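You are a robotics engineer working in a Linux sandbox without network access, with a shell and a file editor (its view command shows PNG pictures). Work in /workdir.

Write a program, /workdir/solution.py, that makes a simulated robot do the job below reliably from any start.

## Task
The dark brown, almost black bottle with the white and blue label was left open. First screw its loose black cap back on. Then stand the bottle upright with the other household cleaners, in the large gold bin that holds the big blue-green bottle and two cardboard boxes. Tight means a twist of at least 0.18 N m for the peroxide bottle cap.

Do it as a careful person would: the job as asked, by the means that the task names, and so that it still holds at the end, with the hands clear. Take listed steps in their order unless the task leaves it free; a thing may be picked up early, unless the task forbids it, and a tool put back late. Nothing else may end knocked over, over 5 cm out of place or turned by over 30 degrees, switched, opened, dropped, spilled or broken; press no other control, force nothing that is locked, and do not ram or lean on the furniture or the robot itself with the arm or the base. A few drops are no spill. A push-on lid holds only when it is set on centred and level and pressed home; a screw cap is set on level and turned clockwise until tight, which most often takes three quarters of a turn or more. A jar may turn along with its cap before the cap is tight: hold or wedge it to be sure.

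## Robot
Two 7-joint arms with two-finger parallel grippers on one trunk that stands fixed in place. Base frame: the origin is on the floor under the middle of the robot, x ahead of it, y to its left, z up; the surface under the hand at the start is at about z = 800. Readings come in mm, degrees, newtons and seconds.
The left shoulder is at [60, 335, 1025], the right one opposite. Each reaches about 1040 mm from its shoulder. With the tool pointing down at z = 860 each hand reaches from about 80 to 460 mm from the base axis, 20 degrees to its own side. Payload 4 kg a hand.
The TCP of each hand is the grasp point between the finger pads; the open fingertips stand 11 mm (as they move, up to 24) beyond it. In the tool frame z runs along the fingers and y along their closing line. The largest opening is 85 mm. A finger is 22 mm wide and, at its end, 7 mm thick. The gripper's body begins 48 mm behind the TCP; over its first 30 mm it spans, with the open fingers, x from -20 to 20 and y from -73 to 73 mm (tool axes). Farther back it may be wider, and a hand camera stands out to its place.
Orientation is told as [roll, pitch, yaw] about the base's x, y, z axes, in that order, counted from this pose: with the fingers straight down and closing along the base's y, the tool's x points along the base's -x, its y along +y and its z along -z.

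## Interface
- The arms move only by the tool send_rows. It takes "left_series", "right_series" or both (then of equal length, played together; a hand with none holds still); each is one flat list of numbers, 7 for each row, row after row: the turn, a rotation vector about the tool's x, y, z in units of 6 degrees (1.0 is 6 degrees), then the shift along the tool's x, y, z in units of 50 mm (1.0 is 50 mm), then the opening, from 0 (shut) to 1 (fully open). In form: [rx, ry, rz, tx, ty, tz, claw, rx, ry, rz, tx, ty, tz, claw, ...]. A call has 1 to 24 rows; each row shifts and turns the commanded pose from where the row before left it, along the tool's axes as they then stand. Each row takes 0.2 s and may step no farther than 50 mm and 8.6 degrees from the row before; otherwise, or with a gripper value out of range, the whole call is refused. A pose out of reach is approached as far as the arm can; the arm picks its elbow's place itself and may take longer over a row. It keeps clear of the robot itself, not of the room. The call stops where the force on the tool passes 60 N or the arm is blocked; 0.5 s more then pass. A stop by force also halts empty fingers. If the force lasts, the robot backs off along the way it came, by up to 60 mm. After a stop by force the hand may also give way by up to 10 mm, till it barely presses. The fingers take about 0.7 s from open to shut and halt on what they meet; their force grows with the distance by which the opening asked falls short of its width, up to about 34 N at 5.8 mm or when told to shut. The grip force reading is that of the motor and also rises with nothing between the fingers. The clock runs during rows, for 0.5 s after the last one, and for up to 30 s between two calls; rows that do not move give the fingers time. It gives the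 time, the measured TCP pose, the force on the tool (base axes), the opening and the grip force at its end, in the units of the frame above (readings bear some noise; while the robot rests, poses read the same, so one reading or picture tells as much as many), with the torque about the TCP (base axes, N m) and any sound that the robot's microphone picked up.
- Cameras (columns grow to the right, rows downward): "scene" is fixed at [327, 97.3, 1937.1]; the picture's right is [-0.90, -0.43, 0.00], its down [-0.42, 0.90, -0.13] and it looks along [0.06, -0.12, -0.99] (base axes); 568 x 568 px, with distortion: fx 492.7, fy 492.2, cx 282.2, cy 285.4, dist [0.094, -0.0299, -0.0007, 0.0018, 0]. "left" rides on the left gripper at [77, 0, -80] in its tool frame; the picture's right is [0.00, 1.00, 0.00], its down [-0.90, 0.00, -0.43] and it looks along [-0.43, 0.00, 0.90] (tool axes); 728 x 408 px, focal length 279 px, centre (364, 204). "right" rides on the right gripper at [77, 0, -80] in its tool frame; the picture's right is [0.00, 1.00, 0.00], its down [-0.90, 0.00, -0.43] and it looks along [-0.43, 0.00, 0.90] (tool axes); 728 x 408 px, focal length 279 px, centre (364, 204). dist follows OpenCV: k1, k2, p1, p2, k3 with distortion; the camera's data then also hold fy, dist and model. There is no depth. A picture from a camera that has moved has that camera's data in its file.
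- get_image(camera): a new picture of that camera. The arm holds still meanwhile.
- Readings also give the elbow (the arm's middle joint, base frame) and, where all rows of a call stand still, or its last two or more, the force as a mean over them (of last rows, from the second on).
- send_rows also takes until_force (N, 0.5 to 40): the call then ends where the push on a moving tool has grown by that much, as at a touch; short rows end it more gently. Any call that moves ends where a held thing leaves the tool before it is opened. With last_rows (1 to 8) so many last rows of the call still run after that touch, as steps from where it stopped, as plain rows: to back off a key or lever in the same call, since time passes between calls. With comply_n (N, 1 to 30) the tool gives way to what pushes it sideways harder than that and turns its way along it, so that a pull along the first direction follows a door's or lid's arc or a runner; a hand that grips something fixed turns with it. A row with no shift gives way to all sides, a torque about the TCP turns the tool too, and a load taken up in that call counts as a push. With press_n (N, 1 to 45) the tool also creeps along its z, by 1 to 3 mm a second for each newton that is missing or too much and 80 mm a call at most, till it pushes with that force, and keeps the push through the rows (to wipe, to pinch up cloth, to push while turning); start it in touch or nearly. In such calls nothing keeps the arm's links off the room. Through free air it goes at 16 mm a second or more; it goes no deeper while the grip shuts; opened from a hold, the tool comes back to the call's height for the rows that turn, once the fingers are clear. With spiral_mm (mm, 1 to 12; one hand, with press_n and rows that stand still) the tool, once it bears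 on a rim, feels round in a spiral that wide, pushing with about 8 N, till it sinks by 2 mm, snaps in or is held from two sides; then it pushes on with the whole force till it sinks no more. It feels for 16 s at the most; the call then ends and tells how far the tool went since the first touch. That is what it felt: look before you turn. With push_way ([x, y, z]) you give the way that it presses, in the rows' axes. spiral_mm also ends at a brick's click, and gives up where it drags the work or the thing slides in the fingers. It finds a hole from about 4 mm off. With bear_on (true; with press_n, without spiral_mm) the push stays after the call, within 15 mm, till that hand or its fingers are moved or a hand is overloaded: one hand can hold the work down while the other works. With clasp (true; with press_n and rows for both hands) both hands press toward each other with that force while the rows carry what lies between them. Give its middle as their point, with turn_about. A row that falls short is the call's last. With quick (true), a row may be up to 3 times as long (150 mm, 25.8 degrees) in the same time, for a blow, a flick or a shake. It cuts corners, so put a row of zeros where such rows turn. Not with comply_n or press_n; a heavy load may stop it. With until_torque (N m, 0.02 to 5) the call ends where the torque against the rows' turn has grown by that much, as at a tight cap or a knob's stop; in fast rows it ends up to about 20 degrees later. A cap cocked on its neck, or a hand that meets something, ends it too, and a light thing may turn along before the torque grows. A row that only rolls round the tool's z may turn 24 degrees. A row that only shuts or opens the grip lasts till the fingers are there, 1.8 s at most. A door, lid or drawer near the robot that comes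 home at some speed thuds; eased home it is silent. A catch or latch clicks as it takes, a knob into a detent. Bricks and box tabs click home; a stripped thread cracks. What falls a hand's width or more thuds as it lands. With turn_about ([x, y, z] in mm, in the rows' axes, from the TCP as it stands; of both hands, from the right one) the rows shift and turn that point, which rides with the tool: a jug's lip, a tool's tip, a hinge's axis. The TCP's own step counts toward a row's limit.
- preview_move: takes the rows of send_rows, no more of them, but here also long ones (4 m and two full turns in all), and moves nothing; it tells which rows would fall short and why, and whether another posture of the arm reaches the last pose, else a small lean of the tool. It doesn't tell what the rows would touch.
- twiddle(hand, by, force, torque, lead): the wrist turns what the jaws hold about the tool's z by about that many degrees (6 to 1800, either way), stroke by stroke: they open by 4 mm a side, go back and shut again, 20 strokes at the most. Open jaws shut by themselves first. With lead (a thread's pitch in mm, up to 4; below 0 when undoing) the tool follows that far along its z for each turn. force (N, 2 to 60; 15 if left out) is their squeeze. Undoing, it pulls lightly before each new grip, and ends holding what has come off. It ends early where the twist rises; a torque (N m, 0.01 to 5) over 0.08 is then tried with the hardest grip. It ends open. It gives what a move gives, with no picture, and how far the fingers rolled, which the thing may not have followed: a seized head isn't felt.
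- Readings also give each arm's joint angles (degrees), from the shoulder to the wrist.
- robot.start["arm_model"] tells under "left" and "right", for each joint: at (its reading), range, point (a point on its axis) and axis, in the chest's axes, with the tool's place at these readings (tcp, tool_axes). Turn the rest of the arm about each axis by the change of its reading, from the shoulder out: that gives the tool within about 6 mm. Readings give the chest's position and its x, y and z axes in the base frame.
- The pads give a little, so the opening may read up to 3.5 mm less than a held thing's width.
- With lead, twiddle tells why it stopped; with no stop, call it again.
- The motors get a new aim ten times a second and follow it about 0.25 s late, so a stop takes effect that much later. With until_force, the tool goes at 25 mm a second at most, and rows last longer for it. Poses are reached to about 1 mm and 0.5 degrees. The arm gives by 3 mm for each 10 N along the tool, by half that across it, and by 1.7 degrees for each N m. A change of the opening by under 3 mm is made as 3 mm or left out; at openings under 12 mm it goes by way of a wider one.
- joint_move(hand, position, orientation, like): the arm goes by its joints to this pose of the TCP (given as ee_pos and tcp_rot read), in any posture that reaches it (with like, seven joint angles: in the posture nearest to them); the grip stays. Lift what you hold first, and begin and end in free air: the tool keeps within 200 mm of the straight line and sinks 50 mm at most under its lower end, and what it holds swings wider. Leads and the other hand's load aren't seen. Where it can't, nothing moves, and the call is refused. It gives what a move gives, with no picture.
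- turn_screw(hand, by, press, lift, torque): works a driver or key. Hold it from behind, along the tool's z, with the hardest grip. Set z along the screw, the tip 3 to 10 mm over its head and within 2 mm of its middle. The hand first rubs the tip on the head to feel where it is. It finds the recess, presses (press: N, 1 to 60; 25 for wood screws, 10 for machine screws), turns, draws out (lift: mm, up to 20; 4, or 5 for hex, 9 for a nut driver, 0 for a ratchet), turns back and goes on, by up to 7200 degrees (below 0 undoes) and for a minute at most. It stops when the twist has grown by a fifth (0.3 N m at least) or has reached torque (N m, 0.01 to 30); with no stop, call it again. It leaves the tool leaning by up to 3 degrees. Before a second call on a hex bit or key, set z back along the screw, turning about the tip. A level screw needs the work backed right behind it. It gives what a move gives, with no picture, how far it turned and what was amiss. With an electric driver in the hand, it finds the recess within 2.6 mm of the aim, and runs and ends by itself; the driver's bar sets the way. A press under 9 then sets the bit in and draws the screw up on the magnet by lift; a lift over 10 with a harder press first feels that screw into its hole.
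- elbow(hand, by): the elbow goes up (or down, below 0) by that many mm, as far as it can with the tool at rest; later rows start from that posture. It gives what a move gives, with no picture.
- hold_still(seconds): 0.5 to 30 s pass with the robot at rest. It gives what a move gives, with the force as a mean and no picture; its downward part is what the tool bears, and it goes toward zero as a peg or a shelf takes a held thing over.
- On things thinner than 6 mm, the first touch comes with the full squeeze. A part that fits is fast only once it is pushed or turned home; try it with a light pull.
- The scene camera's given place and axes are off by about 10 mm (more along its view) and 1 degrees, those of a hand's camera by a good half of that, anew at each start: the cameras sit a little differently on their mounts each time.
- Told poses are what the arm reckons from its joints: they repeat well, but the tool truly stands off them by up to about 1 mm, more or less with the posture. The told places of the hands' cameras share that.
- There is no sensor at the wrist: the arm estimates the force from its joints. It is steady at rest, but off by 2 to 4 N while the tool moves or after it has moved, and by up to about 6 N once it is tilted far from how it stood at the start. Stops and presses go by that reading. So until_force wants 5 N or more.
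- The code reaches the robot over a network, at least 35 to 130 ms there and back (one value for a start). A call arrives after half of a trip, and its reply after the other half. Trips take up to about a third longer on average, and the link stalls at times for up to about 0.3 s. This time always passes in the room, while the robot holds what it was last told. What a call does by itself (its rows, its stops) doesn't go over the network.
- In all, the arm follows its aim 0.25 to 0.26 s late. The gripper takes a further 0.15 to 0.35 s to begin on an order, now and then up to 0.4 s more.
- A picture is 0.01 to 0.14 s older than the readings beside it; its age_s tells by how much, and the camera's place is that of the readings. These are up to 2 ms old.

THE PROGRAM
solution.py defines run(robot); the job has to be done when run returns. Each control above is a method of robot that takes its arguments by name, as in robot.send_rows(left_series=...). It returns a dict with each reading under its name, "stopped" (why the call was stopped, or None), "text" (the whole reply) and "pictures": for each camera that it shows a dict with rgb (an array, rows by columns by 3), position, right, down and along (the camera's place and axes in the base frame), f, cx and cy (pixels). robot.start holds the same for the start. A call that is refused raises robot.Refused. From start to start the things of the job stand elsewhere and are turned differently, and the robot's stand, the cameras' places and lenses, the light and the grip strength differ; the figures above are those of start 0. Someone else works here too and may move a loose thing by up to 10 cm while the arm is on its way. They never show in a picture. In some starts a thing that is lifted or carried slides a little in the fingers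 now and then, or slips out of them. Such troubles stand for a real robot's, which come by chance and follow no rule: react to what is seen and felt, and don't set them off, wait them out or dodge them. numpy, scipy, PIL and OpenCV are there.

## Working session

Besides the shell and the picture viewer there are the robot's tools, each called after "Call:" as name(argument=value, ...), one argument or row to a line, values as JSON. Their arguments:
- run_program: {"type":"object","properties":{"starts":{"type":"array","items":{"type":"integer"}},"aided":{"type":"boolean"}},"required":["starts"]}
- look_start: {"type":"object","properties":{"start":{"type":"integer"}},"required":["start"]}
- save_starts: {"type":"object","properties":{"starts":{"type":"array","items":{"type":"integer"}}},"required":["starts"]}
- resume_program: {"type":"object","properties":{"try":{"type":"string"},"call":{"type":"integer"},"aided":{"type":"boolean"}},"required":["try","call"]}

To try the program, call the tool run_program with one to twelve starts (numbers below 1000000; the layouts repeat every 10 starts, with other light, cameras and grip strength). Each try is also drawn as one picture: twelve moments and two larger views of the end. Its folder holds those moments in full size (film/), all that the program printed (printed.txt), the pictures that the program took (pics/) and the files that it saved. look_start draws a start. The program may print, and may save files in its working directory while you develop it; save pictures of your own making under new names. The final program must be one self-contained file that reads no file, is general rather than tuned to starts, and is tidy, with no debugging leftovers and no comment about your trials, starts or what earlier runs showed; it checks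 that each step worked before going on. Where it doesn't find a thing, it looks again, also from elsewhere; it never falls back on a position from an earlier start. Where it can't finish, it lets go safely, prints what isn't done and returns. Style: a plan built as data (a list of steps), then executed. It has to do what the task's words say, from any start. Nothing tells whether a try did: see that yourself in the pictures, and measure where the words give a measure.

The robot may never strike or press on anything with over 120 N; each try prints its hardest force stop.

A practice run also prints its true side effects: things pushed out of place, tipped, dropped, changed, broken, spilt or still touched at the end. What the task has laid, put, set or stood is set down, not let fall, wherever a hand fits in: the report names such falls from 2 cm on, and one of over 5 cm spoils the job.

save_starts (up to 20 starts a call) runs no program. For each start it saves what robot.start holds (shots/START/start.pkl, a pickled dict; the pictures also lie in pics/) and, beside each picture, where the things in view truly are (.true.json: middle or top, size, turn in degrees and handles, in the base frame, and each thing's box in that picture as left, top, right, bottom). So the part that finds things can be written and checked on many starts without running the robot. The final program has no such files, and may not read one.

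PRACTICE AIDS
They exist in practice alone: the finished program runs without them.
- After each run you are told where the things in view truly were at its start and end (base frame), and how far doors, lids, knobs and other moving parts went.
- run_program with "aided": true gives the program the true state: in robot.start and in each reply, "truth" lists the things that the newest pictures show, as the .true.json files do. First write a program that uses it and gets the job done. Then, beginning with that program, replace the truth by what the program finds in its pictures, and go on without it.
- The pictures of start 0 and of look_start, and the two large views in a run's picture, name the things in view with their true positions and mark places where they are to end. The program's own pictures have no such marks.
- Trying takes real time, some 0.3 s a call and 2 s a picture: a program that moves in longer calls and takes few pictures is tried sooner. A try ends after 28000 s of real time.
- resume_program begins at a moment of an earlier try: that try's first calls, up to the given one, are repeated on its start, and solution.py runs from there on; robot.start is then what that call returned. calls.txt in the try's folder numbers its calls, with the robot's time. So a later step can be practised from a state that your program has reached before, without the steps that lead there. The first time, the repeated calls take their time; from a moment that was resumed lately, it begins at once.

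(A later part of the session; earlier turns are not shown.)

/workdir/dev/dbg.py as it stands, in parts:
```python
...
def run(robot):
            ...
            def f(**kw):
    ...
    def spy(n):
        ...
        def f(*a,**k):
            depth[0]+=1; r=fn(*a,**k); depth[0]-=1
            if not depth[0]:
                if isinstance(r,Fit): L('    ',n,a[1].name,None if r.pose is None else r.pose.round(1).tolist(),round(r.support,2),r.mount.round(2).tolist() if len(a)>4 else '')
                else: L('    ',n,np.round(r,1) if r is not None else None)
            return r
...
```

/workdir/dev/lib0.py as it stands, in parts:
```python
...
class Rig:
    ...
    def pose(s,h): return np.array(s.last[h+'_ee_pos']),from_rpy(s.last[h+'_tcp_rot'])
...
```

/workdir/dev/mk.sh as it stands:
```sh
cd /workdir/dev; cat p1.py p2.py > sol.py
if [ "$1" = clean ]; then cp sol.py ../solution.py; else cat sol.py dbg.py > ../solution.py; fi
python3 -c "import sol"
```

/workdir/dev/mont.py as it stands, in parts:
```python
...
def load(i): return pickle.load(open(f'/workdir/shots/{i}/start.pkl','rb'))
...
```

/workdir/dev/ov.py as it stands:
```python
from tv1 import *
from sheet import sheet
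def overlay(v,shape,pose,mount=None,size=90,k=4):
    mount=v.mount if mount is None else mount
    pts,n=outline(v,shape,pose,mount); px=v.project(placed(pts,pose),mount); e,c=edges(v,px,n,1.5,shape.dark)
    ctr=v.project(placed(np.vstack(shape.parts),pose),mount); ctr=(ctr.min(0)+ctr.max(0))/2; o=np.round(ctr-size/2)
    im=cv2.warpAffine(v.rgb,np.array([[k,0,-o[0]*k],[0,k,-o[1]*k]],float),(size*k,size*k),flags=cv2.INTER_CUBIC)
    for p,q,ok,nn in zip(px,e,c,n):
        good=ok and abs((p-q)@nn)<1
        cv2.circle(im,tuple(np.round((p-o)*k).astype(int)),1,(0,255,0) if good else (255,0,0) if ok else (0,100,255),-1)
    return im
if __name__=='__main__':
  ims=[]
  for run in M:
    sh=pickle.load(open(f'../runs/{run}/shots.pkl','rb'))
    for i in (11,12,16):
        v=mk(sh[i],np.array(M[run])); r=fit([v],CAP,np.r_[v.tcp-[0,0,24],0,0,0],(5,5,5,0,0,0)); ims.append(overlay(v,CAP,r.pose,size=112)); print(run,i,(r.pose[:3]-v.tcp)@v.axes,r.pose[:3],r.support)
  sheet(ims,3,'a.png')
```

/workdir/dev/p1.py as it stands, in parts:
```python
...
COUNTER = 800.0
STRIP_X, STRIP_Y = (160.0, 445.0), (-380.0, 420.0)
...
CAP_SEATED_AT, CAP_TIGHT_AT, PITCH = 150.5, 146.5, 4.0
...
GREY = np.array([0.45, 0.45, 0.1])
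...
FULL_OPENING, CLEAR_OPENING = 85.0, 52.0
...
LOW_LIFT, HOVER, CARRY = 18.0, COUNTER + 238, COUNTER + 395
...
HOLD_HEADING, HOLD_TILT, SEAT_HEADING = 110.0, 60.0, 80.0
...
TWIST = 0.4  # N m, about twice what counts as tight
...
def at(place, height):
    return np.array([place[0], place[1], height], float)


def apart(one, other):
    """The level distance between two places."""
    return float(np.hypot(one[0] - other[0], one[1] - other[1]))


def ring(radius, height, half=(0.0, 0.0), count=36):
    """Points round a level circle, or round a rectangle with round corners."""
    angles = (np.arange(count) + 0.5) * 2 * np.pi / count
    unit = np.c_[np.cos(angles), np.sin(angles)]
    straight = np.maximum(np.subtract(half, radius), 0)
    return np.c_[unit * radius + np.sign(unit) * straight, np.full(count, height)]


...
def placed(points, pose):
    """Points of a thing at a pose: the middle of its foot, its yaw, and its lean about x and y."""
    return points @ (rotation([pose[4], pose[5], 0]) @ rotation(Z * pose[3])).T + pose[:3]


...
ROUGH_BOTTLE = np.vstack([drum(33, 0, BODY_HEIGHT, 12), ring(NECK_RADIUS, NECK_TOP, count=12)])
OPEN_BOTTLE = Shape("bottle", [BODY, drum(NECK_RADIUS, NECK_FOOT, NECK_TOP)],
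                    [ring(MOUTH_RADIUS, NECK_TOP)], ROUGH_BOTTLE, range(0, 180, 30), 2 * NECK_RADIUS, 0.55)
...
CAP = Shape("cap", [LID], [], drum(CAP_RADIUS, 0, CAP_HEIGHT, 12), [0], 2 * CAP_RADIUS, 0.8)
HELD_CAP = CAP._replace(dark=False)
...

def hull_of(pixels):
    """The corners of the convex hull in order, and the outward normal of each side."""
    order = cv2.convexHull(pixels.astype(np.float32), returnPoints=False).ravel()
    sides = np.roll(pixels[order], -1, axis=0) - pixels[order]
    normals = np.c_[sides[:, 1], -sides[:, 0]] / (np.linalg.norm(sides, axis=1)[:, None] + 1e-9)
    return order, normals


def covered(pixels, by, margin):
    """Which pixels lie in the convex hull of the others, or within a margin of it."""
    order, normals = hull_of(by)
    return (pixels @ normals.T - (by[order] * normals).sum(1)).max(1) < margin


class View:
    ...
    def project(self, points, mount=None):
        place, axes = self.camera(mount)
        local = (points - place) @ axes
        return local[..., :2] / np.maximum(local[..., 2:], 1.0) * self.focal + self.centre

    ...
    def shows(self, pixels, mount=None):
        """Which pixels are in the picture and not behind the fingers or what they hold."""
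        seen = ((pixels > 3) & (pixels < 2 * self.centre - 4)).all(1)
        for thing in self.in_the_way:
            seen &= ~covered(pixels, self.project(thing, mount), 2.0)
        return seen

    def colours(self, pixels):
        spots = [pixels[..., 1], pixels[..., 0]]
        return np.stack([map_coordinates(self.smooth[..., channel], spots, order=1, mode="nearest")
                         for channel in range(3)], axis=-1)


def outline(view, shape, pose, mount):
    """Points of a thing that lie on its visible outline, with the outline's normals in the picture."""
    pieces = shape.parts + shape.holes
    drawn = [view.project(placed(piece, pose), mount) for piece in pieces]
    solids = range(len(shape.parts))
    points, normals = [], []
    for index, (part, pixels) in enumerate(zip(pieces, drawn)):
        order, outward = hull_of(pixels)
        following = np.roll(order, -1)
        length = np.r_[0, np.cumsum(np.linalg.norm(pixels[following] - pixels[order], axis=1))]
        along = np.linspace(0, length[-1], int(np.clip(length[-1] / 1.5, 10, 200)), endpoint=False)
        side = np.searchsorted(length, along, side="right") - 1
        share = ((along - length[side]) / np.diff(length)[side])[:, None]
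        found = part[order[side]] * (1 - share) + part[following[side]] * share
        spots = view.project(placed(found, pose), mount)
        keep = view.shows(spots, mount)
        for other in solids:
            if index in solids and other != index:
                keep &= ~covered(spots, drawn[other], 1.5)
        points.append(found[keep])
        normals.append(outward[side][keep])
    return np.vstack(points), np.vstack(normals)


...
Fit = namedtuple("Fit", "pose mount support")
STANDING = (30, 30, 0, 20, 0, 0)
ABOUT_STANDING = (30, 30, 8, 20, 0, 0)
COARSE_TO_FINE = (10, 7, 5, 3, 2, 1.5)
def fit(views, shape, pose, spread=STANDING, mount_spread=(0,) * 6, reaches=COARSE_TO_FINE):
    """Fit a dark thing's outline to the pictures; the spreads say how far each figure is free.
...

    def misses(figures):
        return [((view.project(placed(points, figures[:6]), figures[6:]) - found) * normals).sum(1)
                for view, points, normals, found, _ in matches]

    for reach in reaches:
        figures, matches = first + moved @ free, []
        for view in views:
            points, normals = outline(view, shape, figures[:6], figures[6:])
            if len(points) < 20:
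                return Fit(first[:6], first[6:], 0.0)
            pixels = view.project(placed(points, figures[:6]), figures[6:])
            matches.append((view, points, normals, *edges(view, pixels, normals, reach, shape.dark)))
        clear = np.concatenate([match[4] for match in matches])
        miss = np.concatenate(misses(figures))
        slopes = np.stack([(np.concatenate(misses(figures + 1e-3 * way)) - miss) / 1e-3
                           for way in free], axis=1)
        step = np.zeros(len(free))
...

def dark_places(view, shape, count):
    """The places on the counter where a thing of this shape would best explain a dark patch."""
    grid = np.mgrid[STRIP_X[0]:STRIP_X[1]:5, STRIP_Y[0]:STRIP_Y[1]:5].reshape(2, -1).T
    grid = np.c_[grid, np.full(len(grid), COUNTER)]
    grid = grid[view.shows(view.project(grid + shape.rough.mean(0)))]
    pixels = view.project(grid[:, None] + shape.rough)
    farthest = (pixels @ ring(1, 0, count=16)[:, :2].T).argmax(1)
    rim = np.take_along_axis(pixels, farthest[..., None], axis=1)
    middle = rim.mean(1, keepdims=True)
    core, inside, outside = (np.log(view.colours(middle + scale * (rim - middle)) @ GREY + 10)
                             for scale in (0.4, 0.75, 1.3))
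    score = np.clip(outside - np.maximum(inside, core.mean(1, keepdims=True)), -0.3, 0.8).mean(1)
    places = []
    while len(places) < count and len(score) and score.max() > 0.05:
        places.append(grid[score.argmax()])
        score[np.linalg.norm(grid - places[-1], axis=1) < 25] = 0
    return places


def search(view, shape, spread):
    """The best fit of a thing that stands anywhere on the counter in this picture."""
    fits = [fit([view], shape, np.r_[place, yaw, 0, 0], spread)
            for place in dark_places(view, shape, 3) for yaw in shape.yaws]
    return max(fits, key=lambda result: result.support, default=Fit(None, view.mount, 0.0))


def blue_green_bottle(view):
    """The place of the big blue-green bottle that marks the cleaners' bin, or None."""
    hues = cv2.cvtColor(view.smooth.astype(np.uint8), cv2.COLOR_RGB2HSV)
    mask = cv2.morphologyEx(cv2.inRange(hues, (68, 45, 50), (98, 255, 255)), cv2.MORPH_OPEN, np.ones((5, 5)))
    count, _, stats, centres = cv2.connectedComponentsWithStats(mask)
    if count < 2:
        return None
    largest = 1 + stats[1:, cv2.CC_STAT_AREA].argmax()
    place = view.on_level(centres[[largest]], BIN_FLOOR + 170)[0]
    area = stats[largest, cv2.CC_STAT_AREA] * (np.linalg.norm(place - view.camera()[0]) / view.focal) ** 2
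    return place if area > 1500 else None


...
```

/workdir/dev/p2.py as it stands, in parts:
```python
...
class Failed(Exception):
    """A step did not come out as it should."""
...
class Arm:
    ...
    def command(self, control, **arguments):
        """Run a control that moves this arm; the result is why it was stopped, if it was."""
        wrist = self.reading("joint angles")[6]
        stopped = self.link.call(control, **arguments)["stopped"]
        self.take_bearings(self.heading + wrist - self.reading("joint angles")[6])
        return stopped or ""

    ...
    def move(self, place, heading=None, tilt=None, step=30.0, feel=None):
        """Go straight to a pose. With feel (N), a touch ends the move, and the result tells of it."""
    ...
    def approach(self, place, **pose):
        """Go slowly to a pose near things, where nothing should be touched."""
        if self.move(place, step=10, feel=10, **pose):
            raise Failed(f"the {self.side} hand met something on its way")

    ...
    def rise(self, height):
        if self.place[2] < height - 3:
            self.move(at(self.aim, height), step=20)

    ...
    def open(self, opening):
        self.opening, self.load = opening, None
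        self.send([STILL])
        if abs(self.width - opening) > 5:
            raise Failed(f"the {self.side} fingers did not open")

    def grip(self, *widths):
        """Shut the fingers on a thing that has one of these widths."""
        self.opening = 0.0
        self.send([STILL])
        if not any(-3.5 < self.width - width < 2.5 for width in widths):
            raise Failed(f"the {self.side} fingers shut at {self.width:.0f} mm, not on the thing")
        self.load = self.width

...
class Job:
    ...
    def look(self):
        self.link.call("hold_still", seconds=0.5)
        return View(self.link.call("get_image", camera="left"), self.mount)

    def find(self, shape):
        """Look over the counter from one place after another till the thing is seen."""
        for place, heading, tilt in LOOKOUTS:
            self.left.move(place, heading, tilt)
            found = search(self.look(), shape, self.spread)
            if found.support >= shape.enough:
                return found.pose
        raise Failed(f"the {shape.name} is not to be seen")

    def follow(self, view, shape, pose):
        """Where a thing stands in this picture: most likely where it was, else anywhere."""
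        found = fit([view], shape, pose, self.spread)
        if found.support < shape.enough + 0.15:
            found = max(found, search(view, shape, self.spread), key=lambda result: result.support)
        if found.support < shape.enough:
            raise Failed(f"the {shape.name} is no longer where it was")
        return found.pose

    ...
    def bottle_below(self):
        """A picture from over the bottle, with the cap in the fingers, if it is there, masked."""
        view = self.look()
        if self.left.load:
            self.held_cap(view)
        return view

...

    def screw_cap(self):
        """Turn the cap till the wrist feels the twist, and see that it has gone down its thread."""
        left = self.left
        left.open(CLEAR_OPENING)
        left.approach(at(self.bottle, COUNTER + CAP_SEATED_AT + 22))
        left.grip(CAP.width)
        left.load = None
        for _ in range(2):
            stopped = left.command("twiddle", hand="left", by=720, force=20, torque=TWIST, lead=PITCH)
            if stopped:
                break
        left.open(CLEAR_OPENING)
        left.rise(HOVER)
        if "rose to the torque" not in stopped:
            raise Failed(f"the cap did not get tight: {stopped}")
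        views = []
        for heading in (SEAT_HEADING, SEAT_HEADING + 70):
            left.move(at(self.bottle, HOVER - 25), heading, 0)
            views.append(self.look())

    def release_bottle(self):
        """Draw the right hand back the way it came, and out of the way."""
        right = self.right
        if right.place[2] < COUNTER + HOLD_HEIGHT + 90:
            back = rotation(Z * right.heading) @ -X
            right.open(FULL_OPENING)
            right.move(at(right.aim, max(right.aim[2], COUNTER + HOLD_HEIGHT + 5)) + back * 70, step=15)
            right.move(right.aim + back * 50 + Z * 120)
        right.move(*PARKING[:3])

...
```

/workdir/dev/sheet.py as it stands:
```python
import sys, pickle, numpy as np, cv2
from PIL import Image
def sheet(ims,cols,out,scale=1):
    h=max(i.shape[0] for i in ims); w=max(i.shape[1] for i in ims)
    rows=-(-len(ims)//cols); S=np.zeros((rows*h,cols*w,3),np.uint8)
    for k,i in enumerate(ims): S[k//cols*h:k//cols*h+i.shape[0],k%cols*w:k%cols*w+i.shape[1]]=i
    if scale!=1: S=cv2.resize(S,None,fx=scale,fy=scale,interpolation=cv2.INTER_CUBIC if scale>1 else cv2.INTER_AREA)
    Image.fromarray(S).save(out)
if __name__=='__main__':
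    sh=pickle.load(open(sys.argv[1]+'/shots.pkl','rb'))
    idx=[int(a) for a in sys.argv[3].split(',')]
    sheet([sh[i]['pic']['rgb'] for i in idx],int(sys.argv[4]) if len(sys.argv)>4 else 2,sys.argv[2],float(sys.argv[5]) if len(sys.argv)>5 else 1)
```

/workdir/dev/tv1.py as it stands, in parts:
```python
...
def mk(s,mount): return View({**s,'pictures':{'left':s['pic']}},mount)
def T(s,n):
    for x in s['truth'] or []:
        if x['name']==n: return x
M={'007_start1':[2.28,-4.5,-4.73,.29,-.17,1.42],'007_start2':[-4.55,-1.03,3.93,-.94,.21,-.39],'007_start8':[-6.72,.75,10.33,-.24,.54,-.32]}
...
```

```bash
cd /workdir; sed -i 's/np.round(r,1) if r is not None/np.round(r*1.0,1) if r is not None/' dev/dbg.py; sh dev/mk.sh; cat > dev/lg.sh <<'E'
sed -E 's/send_rows //; s/the force on the tool changed by as much as was asked/TOUCH/; s/\.0([], ])/\1/g; s/, /,/g; s/ F \[[^]]*\]//; s/bottle cap/cap/g' /workdir/runs/$1/log.txt
E
sh dev/lg.sh 009_start2
```

```text
1 park_right joint_move right {'position': [330,-430,1100],'orientation': [0,-30,110]} [330.5,-430.1,1100.2] [-0.2,-30.3,110.1] w 85.1 j7 -29.7 
2 find_bottle left  [329.7,20.3,1129.7] [0.2,0,0] w 85.1 j7 122.9 
4 find_bottle SHOT 0 [('bottle',[389,53,880],130,0),('cap',[330,-120,808],-90,0)]
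     search bottle [386.5,47.8,800.8,129.7,0,0] 0.71 
5 calibrate left  [386.5,98.2,1089.4] [-0.1,0.1,0] w 85.1 j7 137.7 
7 calibrate SHOT 1 [('bottle',[389,53,880],130,0)]
     fit bottle [385.2,49.7,804.3,130.8,0,0] 0.73 
8 calibrate left  [385.9,47.1,1029.9] [0.1,0,0] w 85.1 j7 129.1 
10 calibrate SHOT 2 [('bottle',[389,53,880],130,0)]
     fit bottle [384.9,49.6,802.3,129.5,0,0] 0.58 
     search bottle [384.9,49.6,802.3,129.4,0,0] 0.59 
11 calibrate left  [356.9,48.1,1039.5] [0.2,0.1,-179.9] w 85.1 j7 -43.4 
13 calibrate SHOT 3 [('bottle',[389,53,880],130,0),('cap',[330,-120,808],-90,0)]
     fit bottle [392.5,55.6,803.6,130.2,0,0] 0.79 
14 calibrate left  [386.6,47.4,1013.8] [-0.1,-0.2,89.8] w 85.1 j7 44.6 
16 calibrate SHOT 4 [('bottle',[389,53,880],130,0),('cap',[330,-120,808],-90,0)]
     fit bottle [390.9,48.7,804.3,126.1,0,0] 0.7 
     fit bottle [389,52.8,800,130.2,0,0] 0.7 [-3.98,-0.55,3.19,-0.86,0.16,-0.27]
     fit bottle [389.1,53,800,229.8,0,0] 0.42 [-3.1,-0.94,2.3,-0.94,0.01,-0.45]
17 find_cap left  [330.6,19.9,1129.1] [0.1,0.1,0.2] w 85.1 j7 122.5 
19 find_cap SHOT 5 [('bottle',[389,53,880],130,0),('cap',[330,-120,808],-90,0)]
     search cap [434,98.9,800,-0.5,0,0] 0.5 
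20 find_cap left  [300,-20.1,1099.5] [-0.1,0.1,90.2] w 85.1 j7 29.1 
22 find_cap SHOT 6 [('bottle',[389,53,880],130,0),('cap',[330,-120,808],-90,0)]
     search cap [380.8,100.6,800,-3.5,0,0] 0.31 
23 find_cap left  [269.7,20.3,1129.4] [0.1,0.1,179.8] w 85.1 j7 -56.9 
25 find_cap SHOT 7 [('bottle',[389,53,880],130,0),('cap',[330,-120,808],-90,0)]
     search cap [403.6,99.8,800,2.8,0,0] 0.42 
26 find_cap left  [330.2,220.3,1129.5] [0,8.3,0.1] w 85.1 j7 161.1 
28 find_cap SHOT 8 [('bottle',[389,53,880],130,0)]
     search cap [329.1,-120.3,800,4.4,0,0] 1 
29 bring_bottle left  [330.3,219.9,1129.5] [-0.1,8.2,0.1] w 52.4 j7 161.1 
30 bring_bottle left  [388.3,52.9,1037.4] [-0.2,-0.3,89.8] w 52.4 j7 52.8 
32 bring_bottle SHOT 9 [('bottle',[389,53,880],130,0)]
     fit bottle [389.2,53.1,800,130.5,0,0] 0.84 
33 bring_bottle left  [389.6,53.6,997.3] [-0.1,-0.3,89.8] w 52.4 j7 53 
35 bring_bottle SHOT 10 [('bottle',[389,53,880],130,0),('cap',[330,-120,808],-90,0)]
     fit bottle [389,53.1,800,129.7,0,0] 0.83 
36 bring_bottle left {'until_force': 10} [389.1,53,969.7] [0.3,0,90.3] w 52.4 j7 53.2 
37 bring_bottle left  [389,53,969.6] [0.1,0.3,90.3] w 24.3 j7 53.3 
38 bring_bottle left  [389,53,986.5] [0.1,0.3,90.3] w 24.3 j7 53 
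39 bring_bottle left  [259.8,110.6,986.3] [0,0.2,70.4] w 24.3 j7 62.6 
40 bring_bottle left {'until_force': 6} [260.2,110.5,969.8] [0.1,0.2,70.5] w 24.3 j7 62.7 stopped in row 7 (left hand): TOUCH; the commanded pose now lies on the row's line,as far along as the tool got
41 bring_bottle left  [260.3,110.4,970] [0.1,0.2,70.5] w 52.4 j7 62.7 
42 bring_bottle left  [259.9,110.2,1038] [-0.1,0.3,70.5] w 52.4 j7 62.4 
44 bring_bottle SHOT 11 [('bottle',[260,111,880],111,0),('cap',[330,-120,808],-90,0)]
     fit bottle [260.5,110.6,800,110.7,0,0] 0.75 
45 take_cap left  [259.7,110.4,1037.5] [0,0.3,70.5] w 52.4 j7 62.4 
46 take_cap left  [329.4,-120.9,1037.6] [0.2,-0.1,90] w 52.1 j7 31.4 
48 take_cap SHOT 12 [('bottle',[260,111,880],111,0),('cap',[330,-120,808],-90,0)]
     fit cap [330.3,-120.1,800,4,0,0] 1 
49 take_cap left  [330.5,-119.7,1037.7] [0.2,0,90] w 52.4 j7 31.5 
50 take_cap left  [330.7,-119.3,980.3] [-0.4,0,90] w 52.1 j7 31 
51 take_cap left {'until_force': 10} [330.8,-120.5,870] [0,0.2,90] w 52.4 j7 30.8 
53 take_cap SHOT 13 [('bottle',[260,111,880],111,0),('cap',[330,-120,808],-90,0)]
     fit cap [330.3,-119.7,800,11.8,0,0] 0.92 
     search cap [330.3,-119.6,800,1.1,0,0] 0.9 
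54 take_cap left {'until_force': 10} [331.1,-119.7,825.5] [0,0.2,90] w 52.1 j7 31.7 
55 take_cap left  [331,-119.7,825.7] [0,0.2,90] w 31.5 j7 31.7 
56 take_cap left  [330.4,-120,851.7] [0,0.2,90] w 31.5 j7 31.5 
57 take_cap left  [330,-120.5,1038.1] [0.1,0.2,90] w 31.5 j7 30.8 
58 hold_bottle left  [260.7,109.9,1039.2] [-0.2,-0.1,80.1] w 31.5 j7 52.3 
60 hold_bottle SHOT 14 [('bottle',[260,111,880],111,0),('cap',[260,109,1022],-100,1)]
     fit cap [260.5,109.2,1014.3,0,0,0] 1 
     fit bottle [260.5,110.5,800,110.5,0,0] 0.78 
61 hold_bottle right  [305.4,-11.8,957.9] [-0.1,-60.1,110.5] w 85.1 j7 -31 
63 hold_bottle SHOT 15 [('bottle',[260,111,880],111,0),('cap',[260,110,1022],-100,1)]
     fit cap [260.5,109.3,1014.3,0,0,0] 1 
     fit bottle [260.5,110.6,800,110.5,0,0] 0.78 
64 hold_bottle right  [291.4,26.7,857.6] [-0.1,-60.1,110.6] w 85.1 j7 -11 
66 hold_bottle SHOT 16 [('bottle',[260,111,880],111,0),('cap',[260,110,1022],-100,1)]
     fit cap [260.5,109.3,1014.3,0,0,0] 1 
     fit bottle [260.5,110.6,800,110.6,0,0] 0.79 
67 hold_bottle right {'until_force': 10} [267.2,91.5,857.3] [-0.1,-60.1,110.5] w 85.1 j7 -9.1 
68 hold_bottle right  [267.6,91.8,857.6] [-0.2,-60.1,111] w 55.9 j7 -9.8 
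69 seat_cap left  [260.9,109.9,1038] [-0.2,-0.1,159.8] w 31.5 j7 -27.4 
71 seat_cap SHOT 17 [('bottle',[261,111,880],111,0),('cap',[261,110,1021],-20,1)]
     fit cap [260.8,110.1,1012,0,0,0] 0.97 
72 seat_cap left  [260.7,109.5,1037.9] [-0.1,-0.1,80.5] w 31.5 j7 51.9 
74 seat_cap SHOT 18 [('bottle',[261,111,880],111,0),('cap',[260,109,1021],-100,1)]
     fit cap [260.6,108.9,1013.3,0,0,0] 0.95 
     fit bottle [260.9,111.2,800,110.2,0,0] 0.54 
75 seat_cap left  [260.4,111.5,992.7] [-0.1,-0.1,79.9] w 31.5 j7 52.5 
76 seat_cap left  [261.2,112.3,992.9] [-0.1,-0.1,80] w 31.5 j7 52.7 
77 seat_cap left  [261.1,112.2,992.8] [-0.1,-0.1,79.9] w 31.5 j7 52.7 
78 seat_cap left  [261.5,111.6,991.7] [0.3,0.2,80] w 31.5 j7 53.4 
79 seat_cap left {'until_force': 6} [261,111.5,976.2] [0.4,0.2,79.9] w 31.5 j7 53.3 stopped in row 8 (left hand): TOUCH; the commanded pose now lies on the row's line,as far along as the tool got
80 seat_cap left  [261,111.5,976.2] [0.4,0.2,79.9] w 52.8 j7 53.3 
81 screw_cap left  [261,111.5,976.2] [0.4,0.2,79.9] w 52.8 j7 53.3 
82 screw_cap left {'until_force': 10} [260.5,110.8,972.7] [0,-0.2,79.9] w 52.8 j7 52.3 
83 screw_cap left  [260.7,111,972.8] [-0.1,0.1,79.9] w 31.5 j7 52.6 
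84 screw_cap twiddle left {'by': 720,'force': 20,'torque': 0.4,'lead': 4.0} [261.2,111.2,968.7] [0,0.9,136.4] w 47.5 j7 -4.7 the twist at the wrist rose to the torque asked for
     TEXT fingers rolled: 345.0
     Mz [-0.08,0.12,-0.01] [-0.05,0.37,0.14]
85 screw_cap left  [261.2,111.2,968.7] [0,0.9,136.4] w 51.7 j7 -4.7 
86 screw_cap left  [261.3,111.1,1037.9] [0,1,136.4] w 51.7 j7 -3.4 
87 screw_cap left  [260.8,111.4,1013.5] [0.2,-0.1,79.7] w 51.7 j7 52.7 
89 screw_cap SHOT 19 [('bottle',[261,111,880],111,0),('cap',[261,111,955],-99,0)]
90 screw_cap left  [261.2,111.7,1013.1] [0,0.1,150.4] w 51.7 j7 -17.9 
92 screw_cap SHOT 20 [('bottle',[261,111,880],111,0),('cap',[261,111,955],-99,0)]
93 release_bottle right  [267.5,91.7,857.6] [-0.1,-60,110.9] w 85.1 j7 -10 
94 release_bottle right  [293.2,26.2,863.4] [-0.2,-60,111] w 85.1 j7 -12.8 
95 release_bottle right  [310.5,-21.2,983.4] [-0.2,-59.8,110.9] w 85.1 j7 -36 
96 release_bottle right  [329.9,-430.8,1099] [0.1,-30.2,109.9] w 85.1 j7 -29.8 
97 find_spot left  [261.2,111.3,1013.2] [-0.1,0.1,150.2] w 85.1 j7 -17.8 
98 find_spot left  [260.9,111.7,1194.8] [0,0.2,150.2] w 85.1 j7 -16.9 
99 find_spot left  [690.1,89.7,1194.1] [0.1,34.8,159.9] w 85.1 j7 -0.2 
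101 find_spot SHOT 21 [('bottle',[261,111,880],111,0)]
     blue_green_bottle [910.9 -15.9 973. ]
102 find_spot left  [736.3,43.5,1164.8] [0.1,32.1,159.9] w 85.1 j7 -2.7 
104 find_spot SHOT 22 [('bottle',[261,111,880],111,0)]
     bin_front [717.9  57.1 803. ]
```

```bash
cd /workdir/dev; python3 sheet.py ../runs/009_start2 a.png 5,6,7,8,20,22 2
```

```text
(no output)
```

View /workdir/dev/a.png

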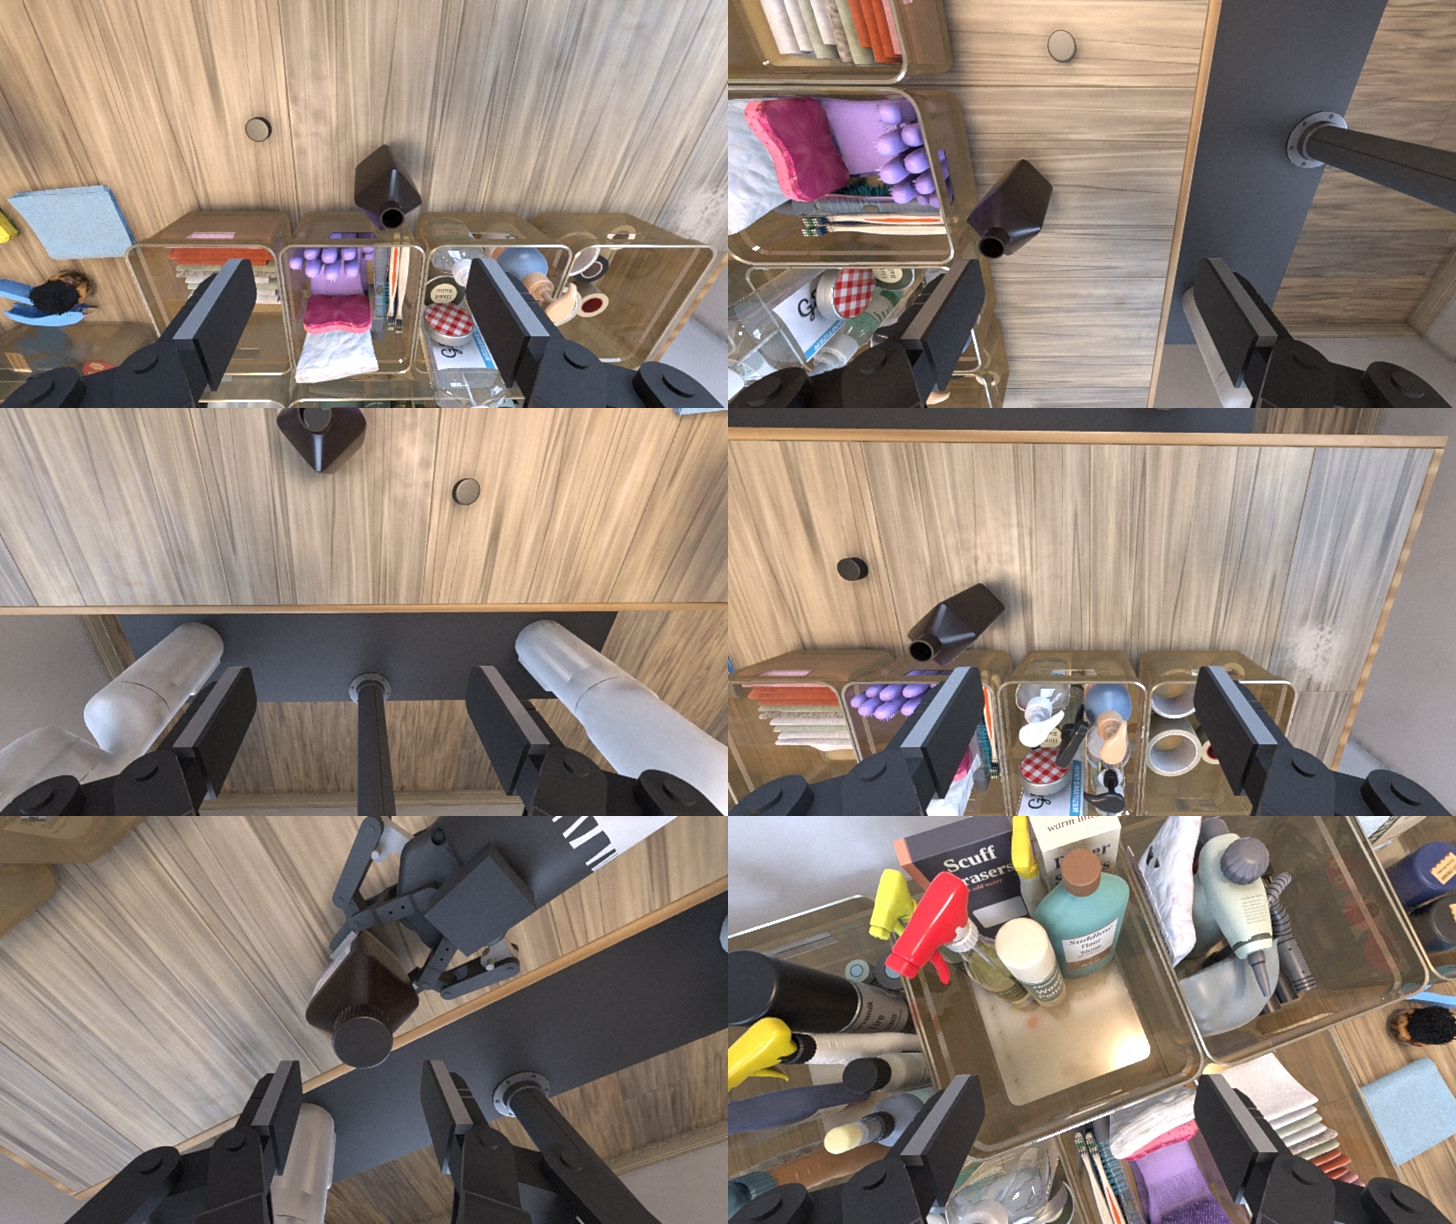

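```bash
cd /workdir/dev; python3 - <<'E'
s=open('p1.py').read()
a=s.index('def dark_places('); b=s.index('def blue_green_bottle')
s=s[:a]+'''def dark_places(view, shape, count):
    """The places on the counter where the rim of this shape is darkest against what lies round it."""
    pitch = np.ptp(shape.rough[:, 0]) / 12
    grid = np.mgrid[slice(*STRIP_X, pitch), slice(*STRIP_Y, pitch)].reshape(2, -1).T
    grid = np.c_[grid, np.full(len(grid), COUNTER)]
    grid = grid[view.shows(view.project(grid + shape.rough.mean(0)))]
    pixels = view.project(grid[:, None] + shape.rough)
    farthest = (pixels @ ring(1, 0, count=16)[:, :2].T).argmax(1)
    rim = np.take_along_axis(pixels, farthest[..., None], axis=1)
    middle = rim.mean(1, keepdims=True)
    darkest = cv2.erode(np.log(view.smooth @ GREY + 10), np.ones((3, 3)))
    inner, edge, outside = (sample(darkest, middle + scale * (rim - middle)) for scale in (0.7, 0.9, 1.4))
    contrast = np.sort(np.clip(outside - np.minimum(inner, edge), -0.3, 0.8), axis=1)
    score = contrast[:, 1:10].mean(1)
    places = []
    while len(places) < count and len(score) and score.max() > 0:
        places.append(grid[score.argmax()])
        score[np.linalg.norm(grid - places[-1], axis=1) < 25] = 0
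    return places


def search(view, shape, spread):
    """The best fit of a thing that stands anywhere on the counter in this picture."""
    fits = [fit([view], shape, np.r_[place, yaw, 0, 0], spread)
            for place in dark_places(view, shape, 18 // len(shape.yaws)) for yaw in shape.yaws]
    return max(fits, key=lambda result: result.support, default=Fit(None, view.mount, 0.0))


'''+s[b:]
s=s.replace('''        spots = [pixels[..., 1], pixels[..., 0]]
        return np.stack([map_coordinates(self.smooth[..., channel], spots, order=1, mode="nearest")
                         for channel in range(3)], axis=-1)''','''        return np.stack([sample(self.smooth[..., channel], pixels) for channel in range(3)], axis=-1)''')
s=s.replace('''def hull_of(''','''def sample(image, pixels):
    return map_coordinates(image, [pixels[..., 1], pixels[..., 0]], order=1, mode="nearest")


def hull_of(''')
open('p1.py','w').write(s)
E
cat > tv4.py <<'E'
from ov import *
import glob
for run in sys.argv[1:]:
    sh=pickle.load(open(f'../runs/{run}/shots.pkl','rb')); m=np.array(M[run]) if run in M else sh[-1]['mount']; out=[]; outb=[]
    for i,s in enumerate(sh[:14]):
        if s['cam']!='left' or s['left_gripper_width']<40: continue
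        v=mk(s,m); c=T(s,'peroxide bottle cap'); b=T(s,'peroxide bottle'); t=time.time()
        pl=dark_places(v,CAP,18); fs=[fit([v],CAP,np.r_[p,0,0,0]) for p in pl]; t=time.time()-t
        c0=[T(x,'peroxide bottle cap') for x in sh if T(x,'peroxide bottle cap')][0]['centre']
        good=[(k,round(f.support,2)) for k,f in enumerate(fs) if apart(f.pose,c0)<5]; bad=max([f.support for f in fs if apart(f.pose,c0)>=5],default=0)
        out.append(f"{i}:{good[:1] or ('MISS' if c else '-')}/{bad:.2f}")
        if b:
            r=search(mk(s,m*0),OPEN_BOTTLE,ABOUT_STANDING); outb.append(f"{i}:{apart(r.pose,b['centre']) if r.pose is not None else -1:.0f}/{r.support:.2f}")
    print(run,round(t,2),*out); print('   bottle',*outb)
E
python3 tv4.py 007_start1 007_start2 007_start8 009_start2
```

```text
007_start1 0.18 0:[(3, 0.98)]/0.55 1:[(1, 1.0)]/0.56 2:[(1, 1.0)]/0.64 3:MISS/0.53 4:MISS/0.56 8:MISS/0.59 9:[(1, 1.0)]/0.48 10:[(0, 0.94)]/0.40
   bottle 0:8/0.89 1:7/0.93 2:8/0.83 3:7/0.89 4:7/0.85 8:8/0.84 9:10/0.84 10:88/0.27
007_start2 0.18 0:[(1, 1.0)]/0.61 1:[(0, 1.0)]/0.48 2:[(1, 1.0)]/0.58 3:-/0.53 4:MISS/0.51 8:MISS/0.55 9:[(0, 1.0)]/0.43 10:[(0, 0.95)]/0.51
   bottle 0:5/0.81 1:6/0.63 2:3/0.59 3:5/0.71 4:5/0.73 8:6/0.63 9:6/1.00 10:224/0.23
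007_start8 0.17 0:[(1, 1.0)]/0.64 1:[(10, 0.54)]/0.48 2:[(2, 1.0)]/0.55 3:[(1, 1.0)]/0.44 4:[(1, 0.98)]/0.48 8:MISS/0.49 9:[(0, 1.0)]/0.50 10:[(0, 0.89)]/0.54
   bottle 0:3/0.90 1:5/0.70 2:5/0.79 3:7/0.45 4:5/0.76 8:5/0.64 9:5/1.00 10:219/0.23
009_start2 0.21 0:[(0, 1.0)]/0.43 1:[(0, 1.0)]/0.81 2:[(0, 1.0)]/0.43 3:[(0, 1.0)]/0.52 4:MISS/0.61 5:[(0, 1.0)]/0.50 6:[(3, 0.95)]/0.75 7:[(0, 1.0)]/0.47 8:[(0, 1.0)]/0.50 9:-/0.48 10:MISS/0.49 11:MISS/0.54 12:[(0, 1.0)]/0.39 13:[(0, 0.93)]/0.39
   bottle 0:6/0.71 1:5/0.72 2:5/0.58 3:4/0.79 4:5/0.70 5:6/0.71 6:6/0.80 7:5/0.75 8:10/0.85 9:4/0.53 10:2/0.44 11:6/0.59 12:7/0.91 13:231/0.19
```

```bash
cd /workdir/dev; python3 - <<'E'
s=open('p1.py').read()
s=s.replace('''    """Points of a thing that lie on its visible outline, with the outline's normals in the picture."""''','''    """Points on a thing's visible outline, its normals in the picture, and the share that is visible."""''')
s=s.replace('''        keep = view.shows(spots, mount)
        for other in solids:
            if index in solids and other != index:
                keep &= ~covered(spots, drawn[other], 1.5)
        points.append(found[keep])
        normals.append(outward[side][keep])
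    return np.vstack(points), np.vstack(normals)''','''        keep = np.ones(len(spots), bool)
        for other in solids:
            if index in solids and other != index:
                keep &= ~covered(spots, drawn[other], 1.5)
        points.append(found[keep])
        normals.append(outward[side][keep])
    points, normals = np.vstack(points), np.vstack(normals)
    seen = view.shows(view.project(placed(points, pose), mount), mount)
    return points[seen], normals[seen], seen.mean()''')
s=s.replace('''            points, normals = outline(view, shape, figures[:6], figures[6:])
            if len(points) < 20:''','''            points, normals, visible = outline(view, shape, figures[:6], figures[6:])
            if visible < 0.4:''')
s=s.replace("ABOUT_STANDING = (30, 30, 8, 20, 0, 0)","ABOUT_STANDING = (30, 30, 8, 20, 1, 1)").replace("0.55)","0.45)")
open('p1.py','w').write(s)
E
sed -i 's/pts,n=outline/pts,n,_=outline/' ov.py
cat > tv5.py <<'E'
from ov import *
ims=[]
TOP=CAP._replace(parts=[],holes=[ring(15.3,16.6)],dark=False)
for run,idx in (('009_start2',(19,20)),('007_start2',(20,21)),('007_start8',(20,21))):
    sh=pickle.load(open(f'../runs/{run}/shots.pkl','rb')); m=np.array(M[run]) if run in M else sh[-1]['mount']
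    if run=='007_start8': idx=[i for i,s in enumerate(sh) if s['tag']=='closed']
    vs=[mk(sh[i],m) for i in idx]; c=T(sh[idx[0]],'peroxide bottle cap')['centre']
    for shp in (CAP,HELD_CAP,TOP):
        o=[]
        for z in (946.5,950.5,955):
            r=fit(vs,shp,np.r_[c[0],c[1],z,0,0,0],(1,1,6,0,0,0),reaches=(7,5,3,2,1.5)); o.append(f"{r.pose[:3]} {r.support:.2f}")
        print(run,c,*o)
    ims+=[overlay(v,TOP,r.pose,size=90,k=3) for v in vs]
sheet(ims,6,'a.png')
E
python3 tv5.py;python3 tv4.py 007_start1 007_start2 007_start8 009_start2 | grep bottle
```

```text
009_start2 [261.0, 111.0, 955.0] [260.76 111.58 946.59] 0.59 [260.76 111.56 946.61] 0.59 [260.76 111.53 946.66] 0.60
009_start2 [261.0, 111.0, 955.0] [260.8  111.58 946.54] 0.87 [260.8  111.58 946.55] 0.87 [260.8  111.57 946.57] 0.86
009_start2 [261.0, 111.0, 955.0] [261.1  110.97 946.79] 0.68 [261.1  110.96 946.81] 0.71 [261.1  110.96 946.82] 0.71
   bottle 0:9/0.90 1:7/0.90 2:8/0.82 3:7/0.90 4:7/0.83 8:8/0.84 9:10/0.86 10:156/0.00
   bottle 0:6/0.91 1:6/0.76 2:6/0.71 3:5/0.82 4:5/0.81 8:6/0.79 9:21/0.00 10:280/0.00
   bottle 0:3/0.89 1:3/0.61 2:5/0.82 3:14/0.54 4:5/0.78 8:5/0.66 9:15/0.00 10:280/0.00
   bottle 0:7/0.81 1:6/0.84 2:6/0.69 3:5/0.89 4:5/0.82 5:7/0.85 6:7/0.94 7:24/0.40 8:9/0.86 9:6/0.86 10:5/0.61 11:6/0.75 12:20/0.64 13:237/0.00Traceback (most recent call last):
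  File "/workdir/dev/tv5.py", line 13, in <module>
    ims+=[overlay(v,TOP,r.pose,size=90,k=3) for v in vs]
          ~~~~~~~^^^^^^^^^^^^^^^^^^^^^^^^^^
  File "/workdir/dev/ov.py", line 6, in overlay
    ctr=v.project(placed(np.vstack(shape.parts),pose),mount); ctr=(ctr.min(0)+ctr.max(0))/2; o=np.round(ctr-size/2)
                         ~~~~~~~~~^^^^^^^^^^^^^
    return _nx.concatenate(arrs, 0, dtype=dtype, casting=casting)
           ~~~~~~~~~~~~~~~^^^^^^^^^^^^^^^^^^^^^^^^^^^^^^^^^^^^^^^
ValueError: need at least one array to concatenate
```

View /workdir/dev/a.png

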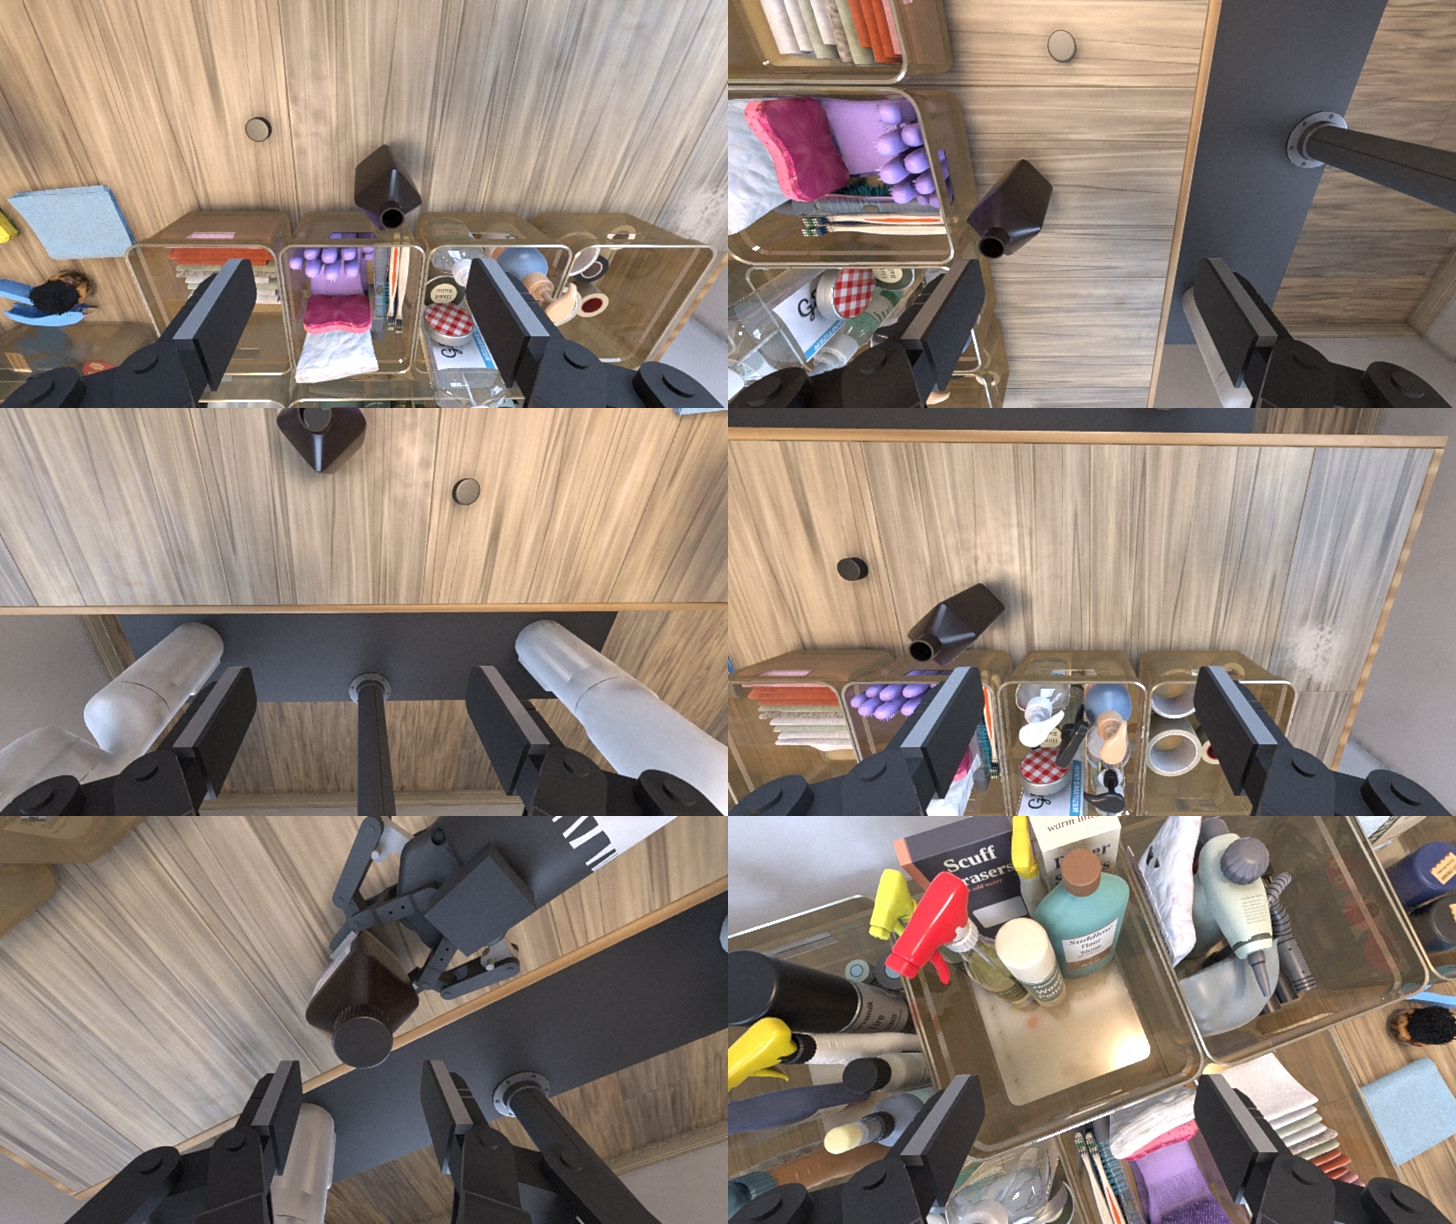

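```bash
cd /workdir/dev; python3 - <<'E'
s=open('p2.py').read()
a=s.index("    def screw_cap(self):"); b=s.index("    def release_bottle")
s=s[:a]+'''    def turn_cap(self, way):
        """Grip the cap on the neck and turn it on (1) or off (-1); the result is why that ended."""
        left = self.left
        left.open(CLEAR_OPENING)
        left.move(at(self.bottle, left.aim[2]))
        left.approach(at(self.bottle, COUNTER + CAP_SEATED_AT + 22))
        left.grip(CAP.width)
        left.load = None
        return left.command("twiddle", hand="left", by=way * 900, force=20, lead=way * PITCH,
                            torque=TWIST if way > 0 else 2 * TWIST)

    def screw_cap(self):
        """Turn the cap till the wrist feels the twist, and see that it has gone down its thread."""
        left = self.left
        stopped = self.turn_cap(1)
        left.open(CLEAR_OPENING)
        left.rise(HOVER - 25)
        views = []
        for heading in (SEAT_HEADING, SEAT_HEADING + 70):
            left.move(at(self.bottle, HOVER - 25), heading, 0)
            views.append(self.look())
        cap = fit(views, RAISED_CAP, np.r_[at(self.bottle, COUNTER + CAP_SEATED_AT), 0, 0, 0], (2, 2, 6, 0, 0, 0))
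        if cap.pose[2] > COUNTER + CAP_TIGHT_AT + 2.5:
            self.turn_cap(-1)
            left.grip(CAP.width)
            self.reached.discard("cap on")
            self.carried = "cap"
            raise Failed("the cap did not go down its thread and was taken off again")
        if "rose to the torque" not in stopped:
            raise Failed(f"the twist did not rise to {TWIST} N m")

'''+s[b:]
s=s.replace("HELD_CAP","RAISED_CAP")
s=s.replace('''            found = search(self.look(), shape, self.spread)''','''            view = self.look()
            if shape is CAP:
                view.in_the_way.append(placed(ROUGH_BOTTLE, self.bottle))
            found = search(view, shape, self.spread)''')
s=s.replace("if found.support < shape.enough + 0.15:","if found.support < max(shape.enough, 0.7):")
open('p2.py','w').write(s)
E
sed -i 's/HELD_CAP/RAISED_CAP/' p1.py tv*.py; sh mk.sh
```

```text
(no output)
```

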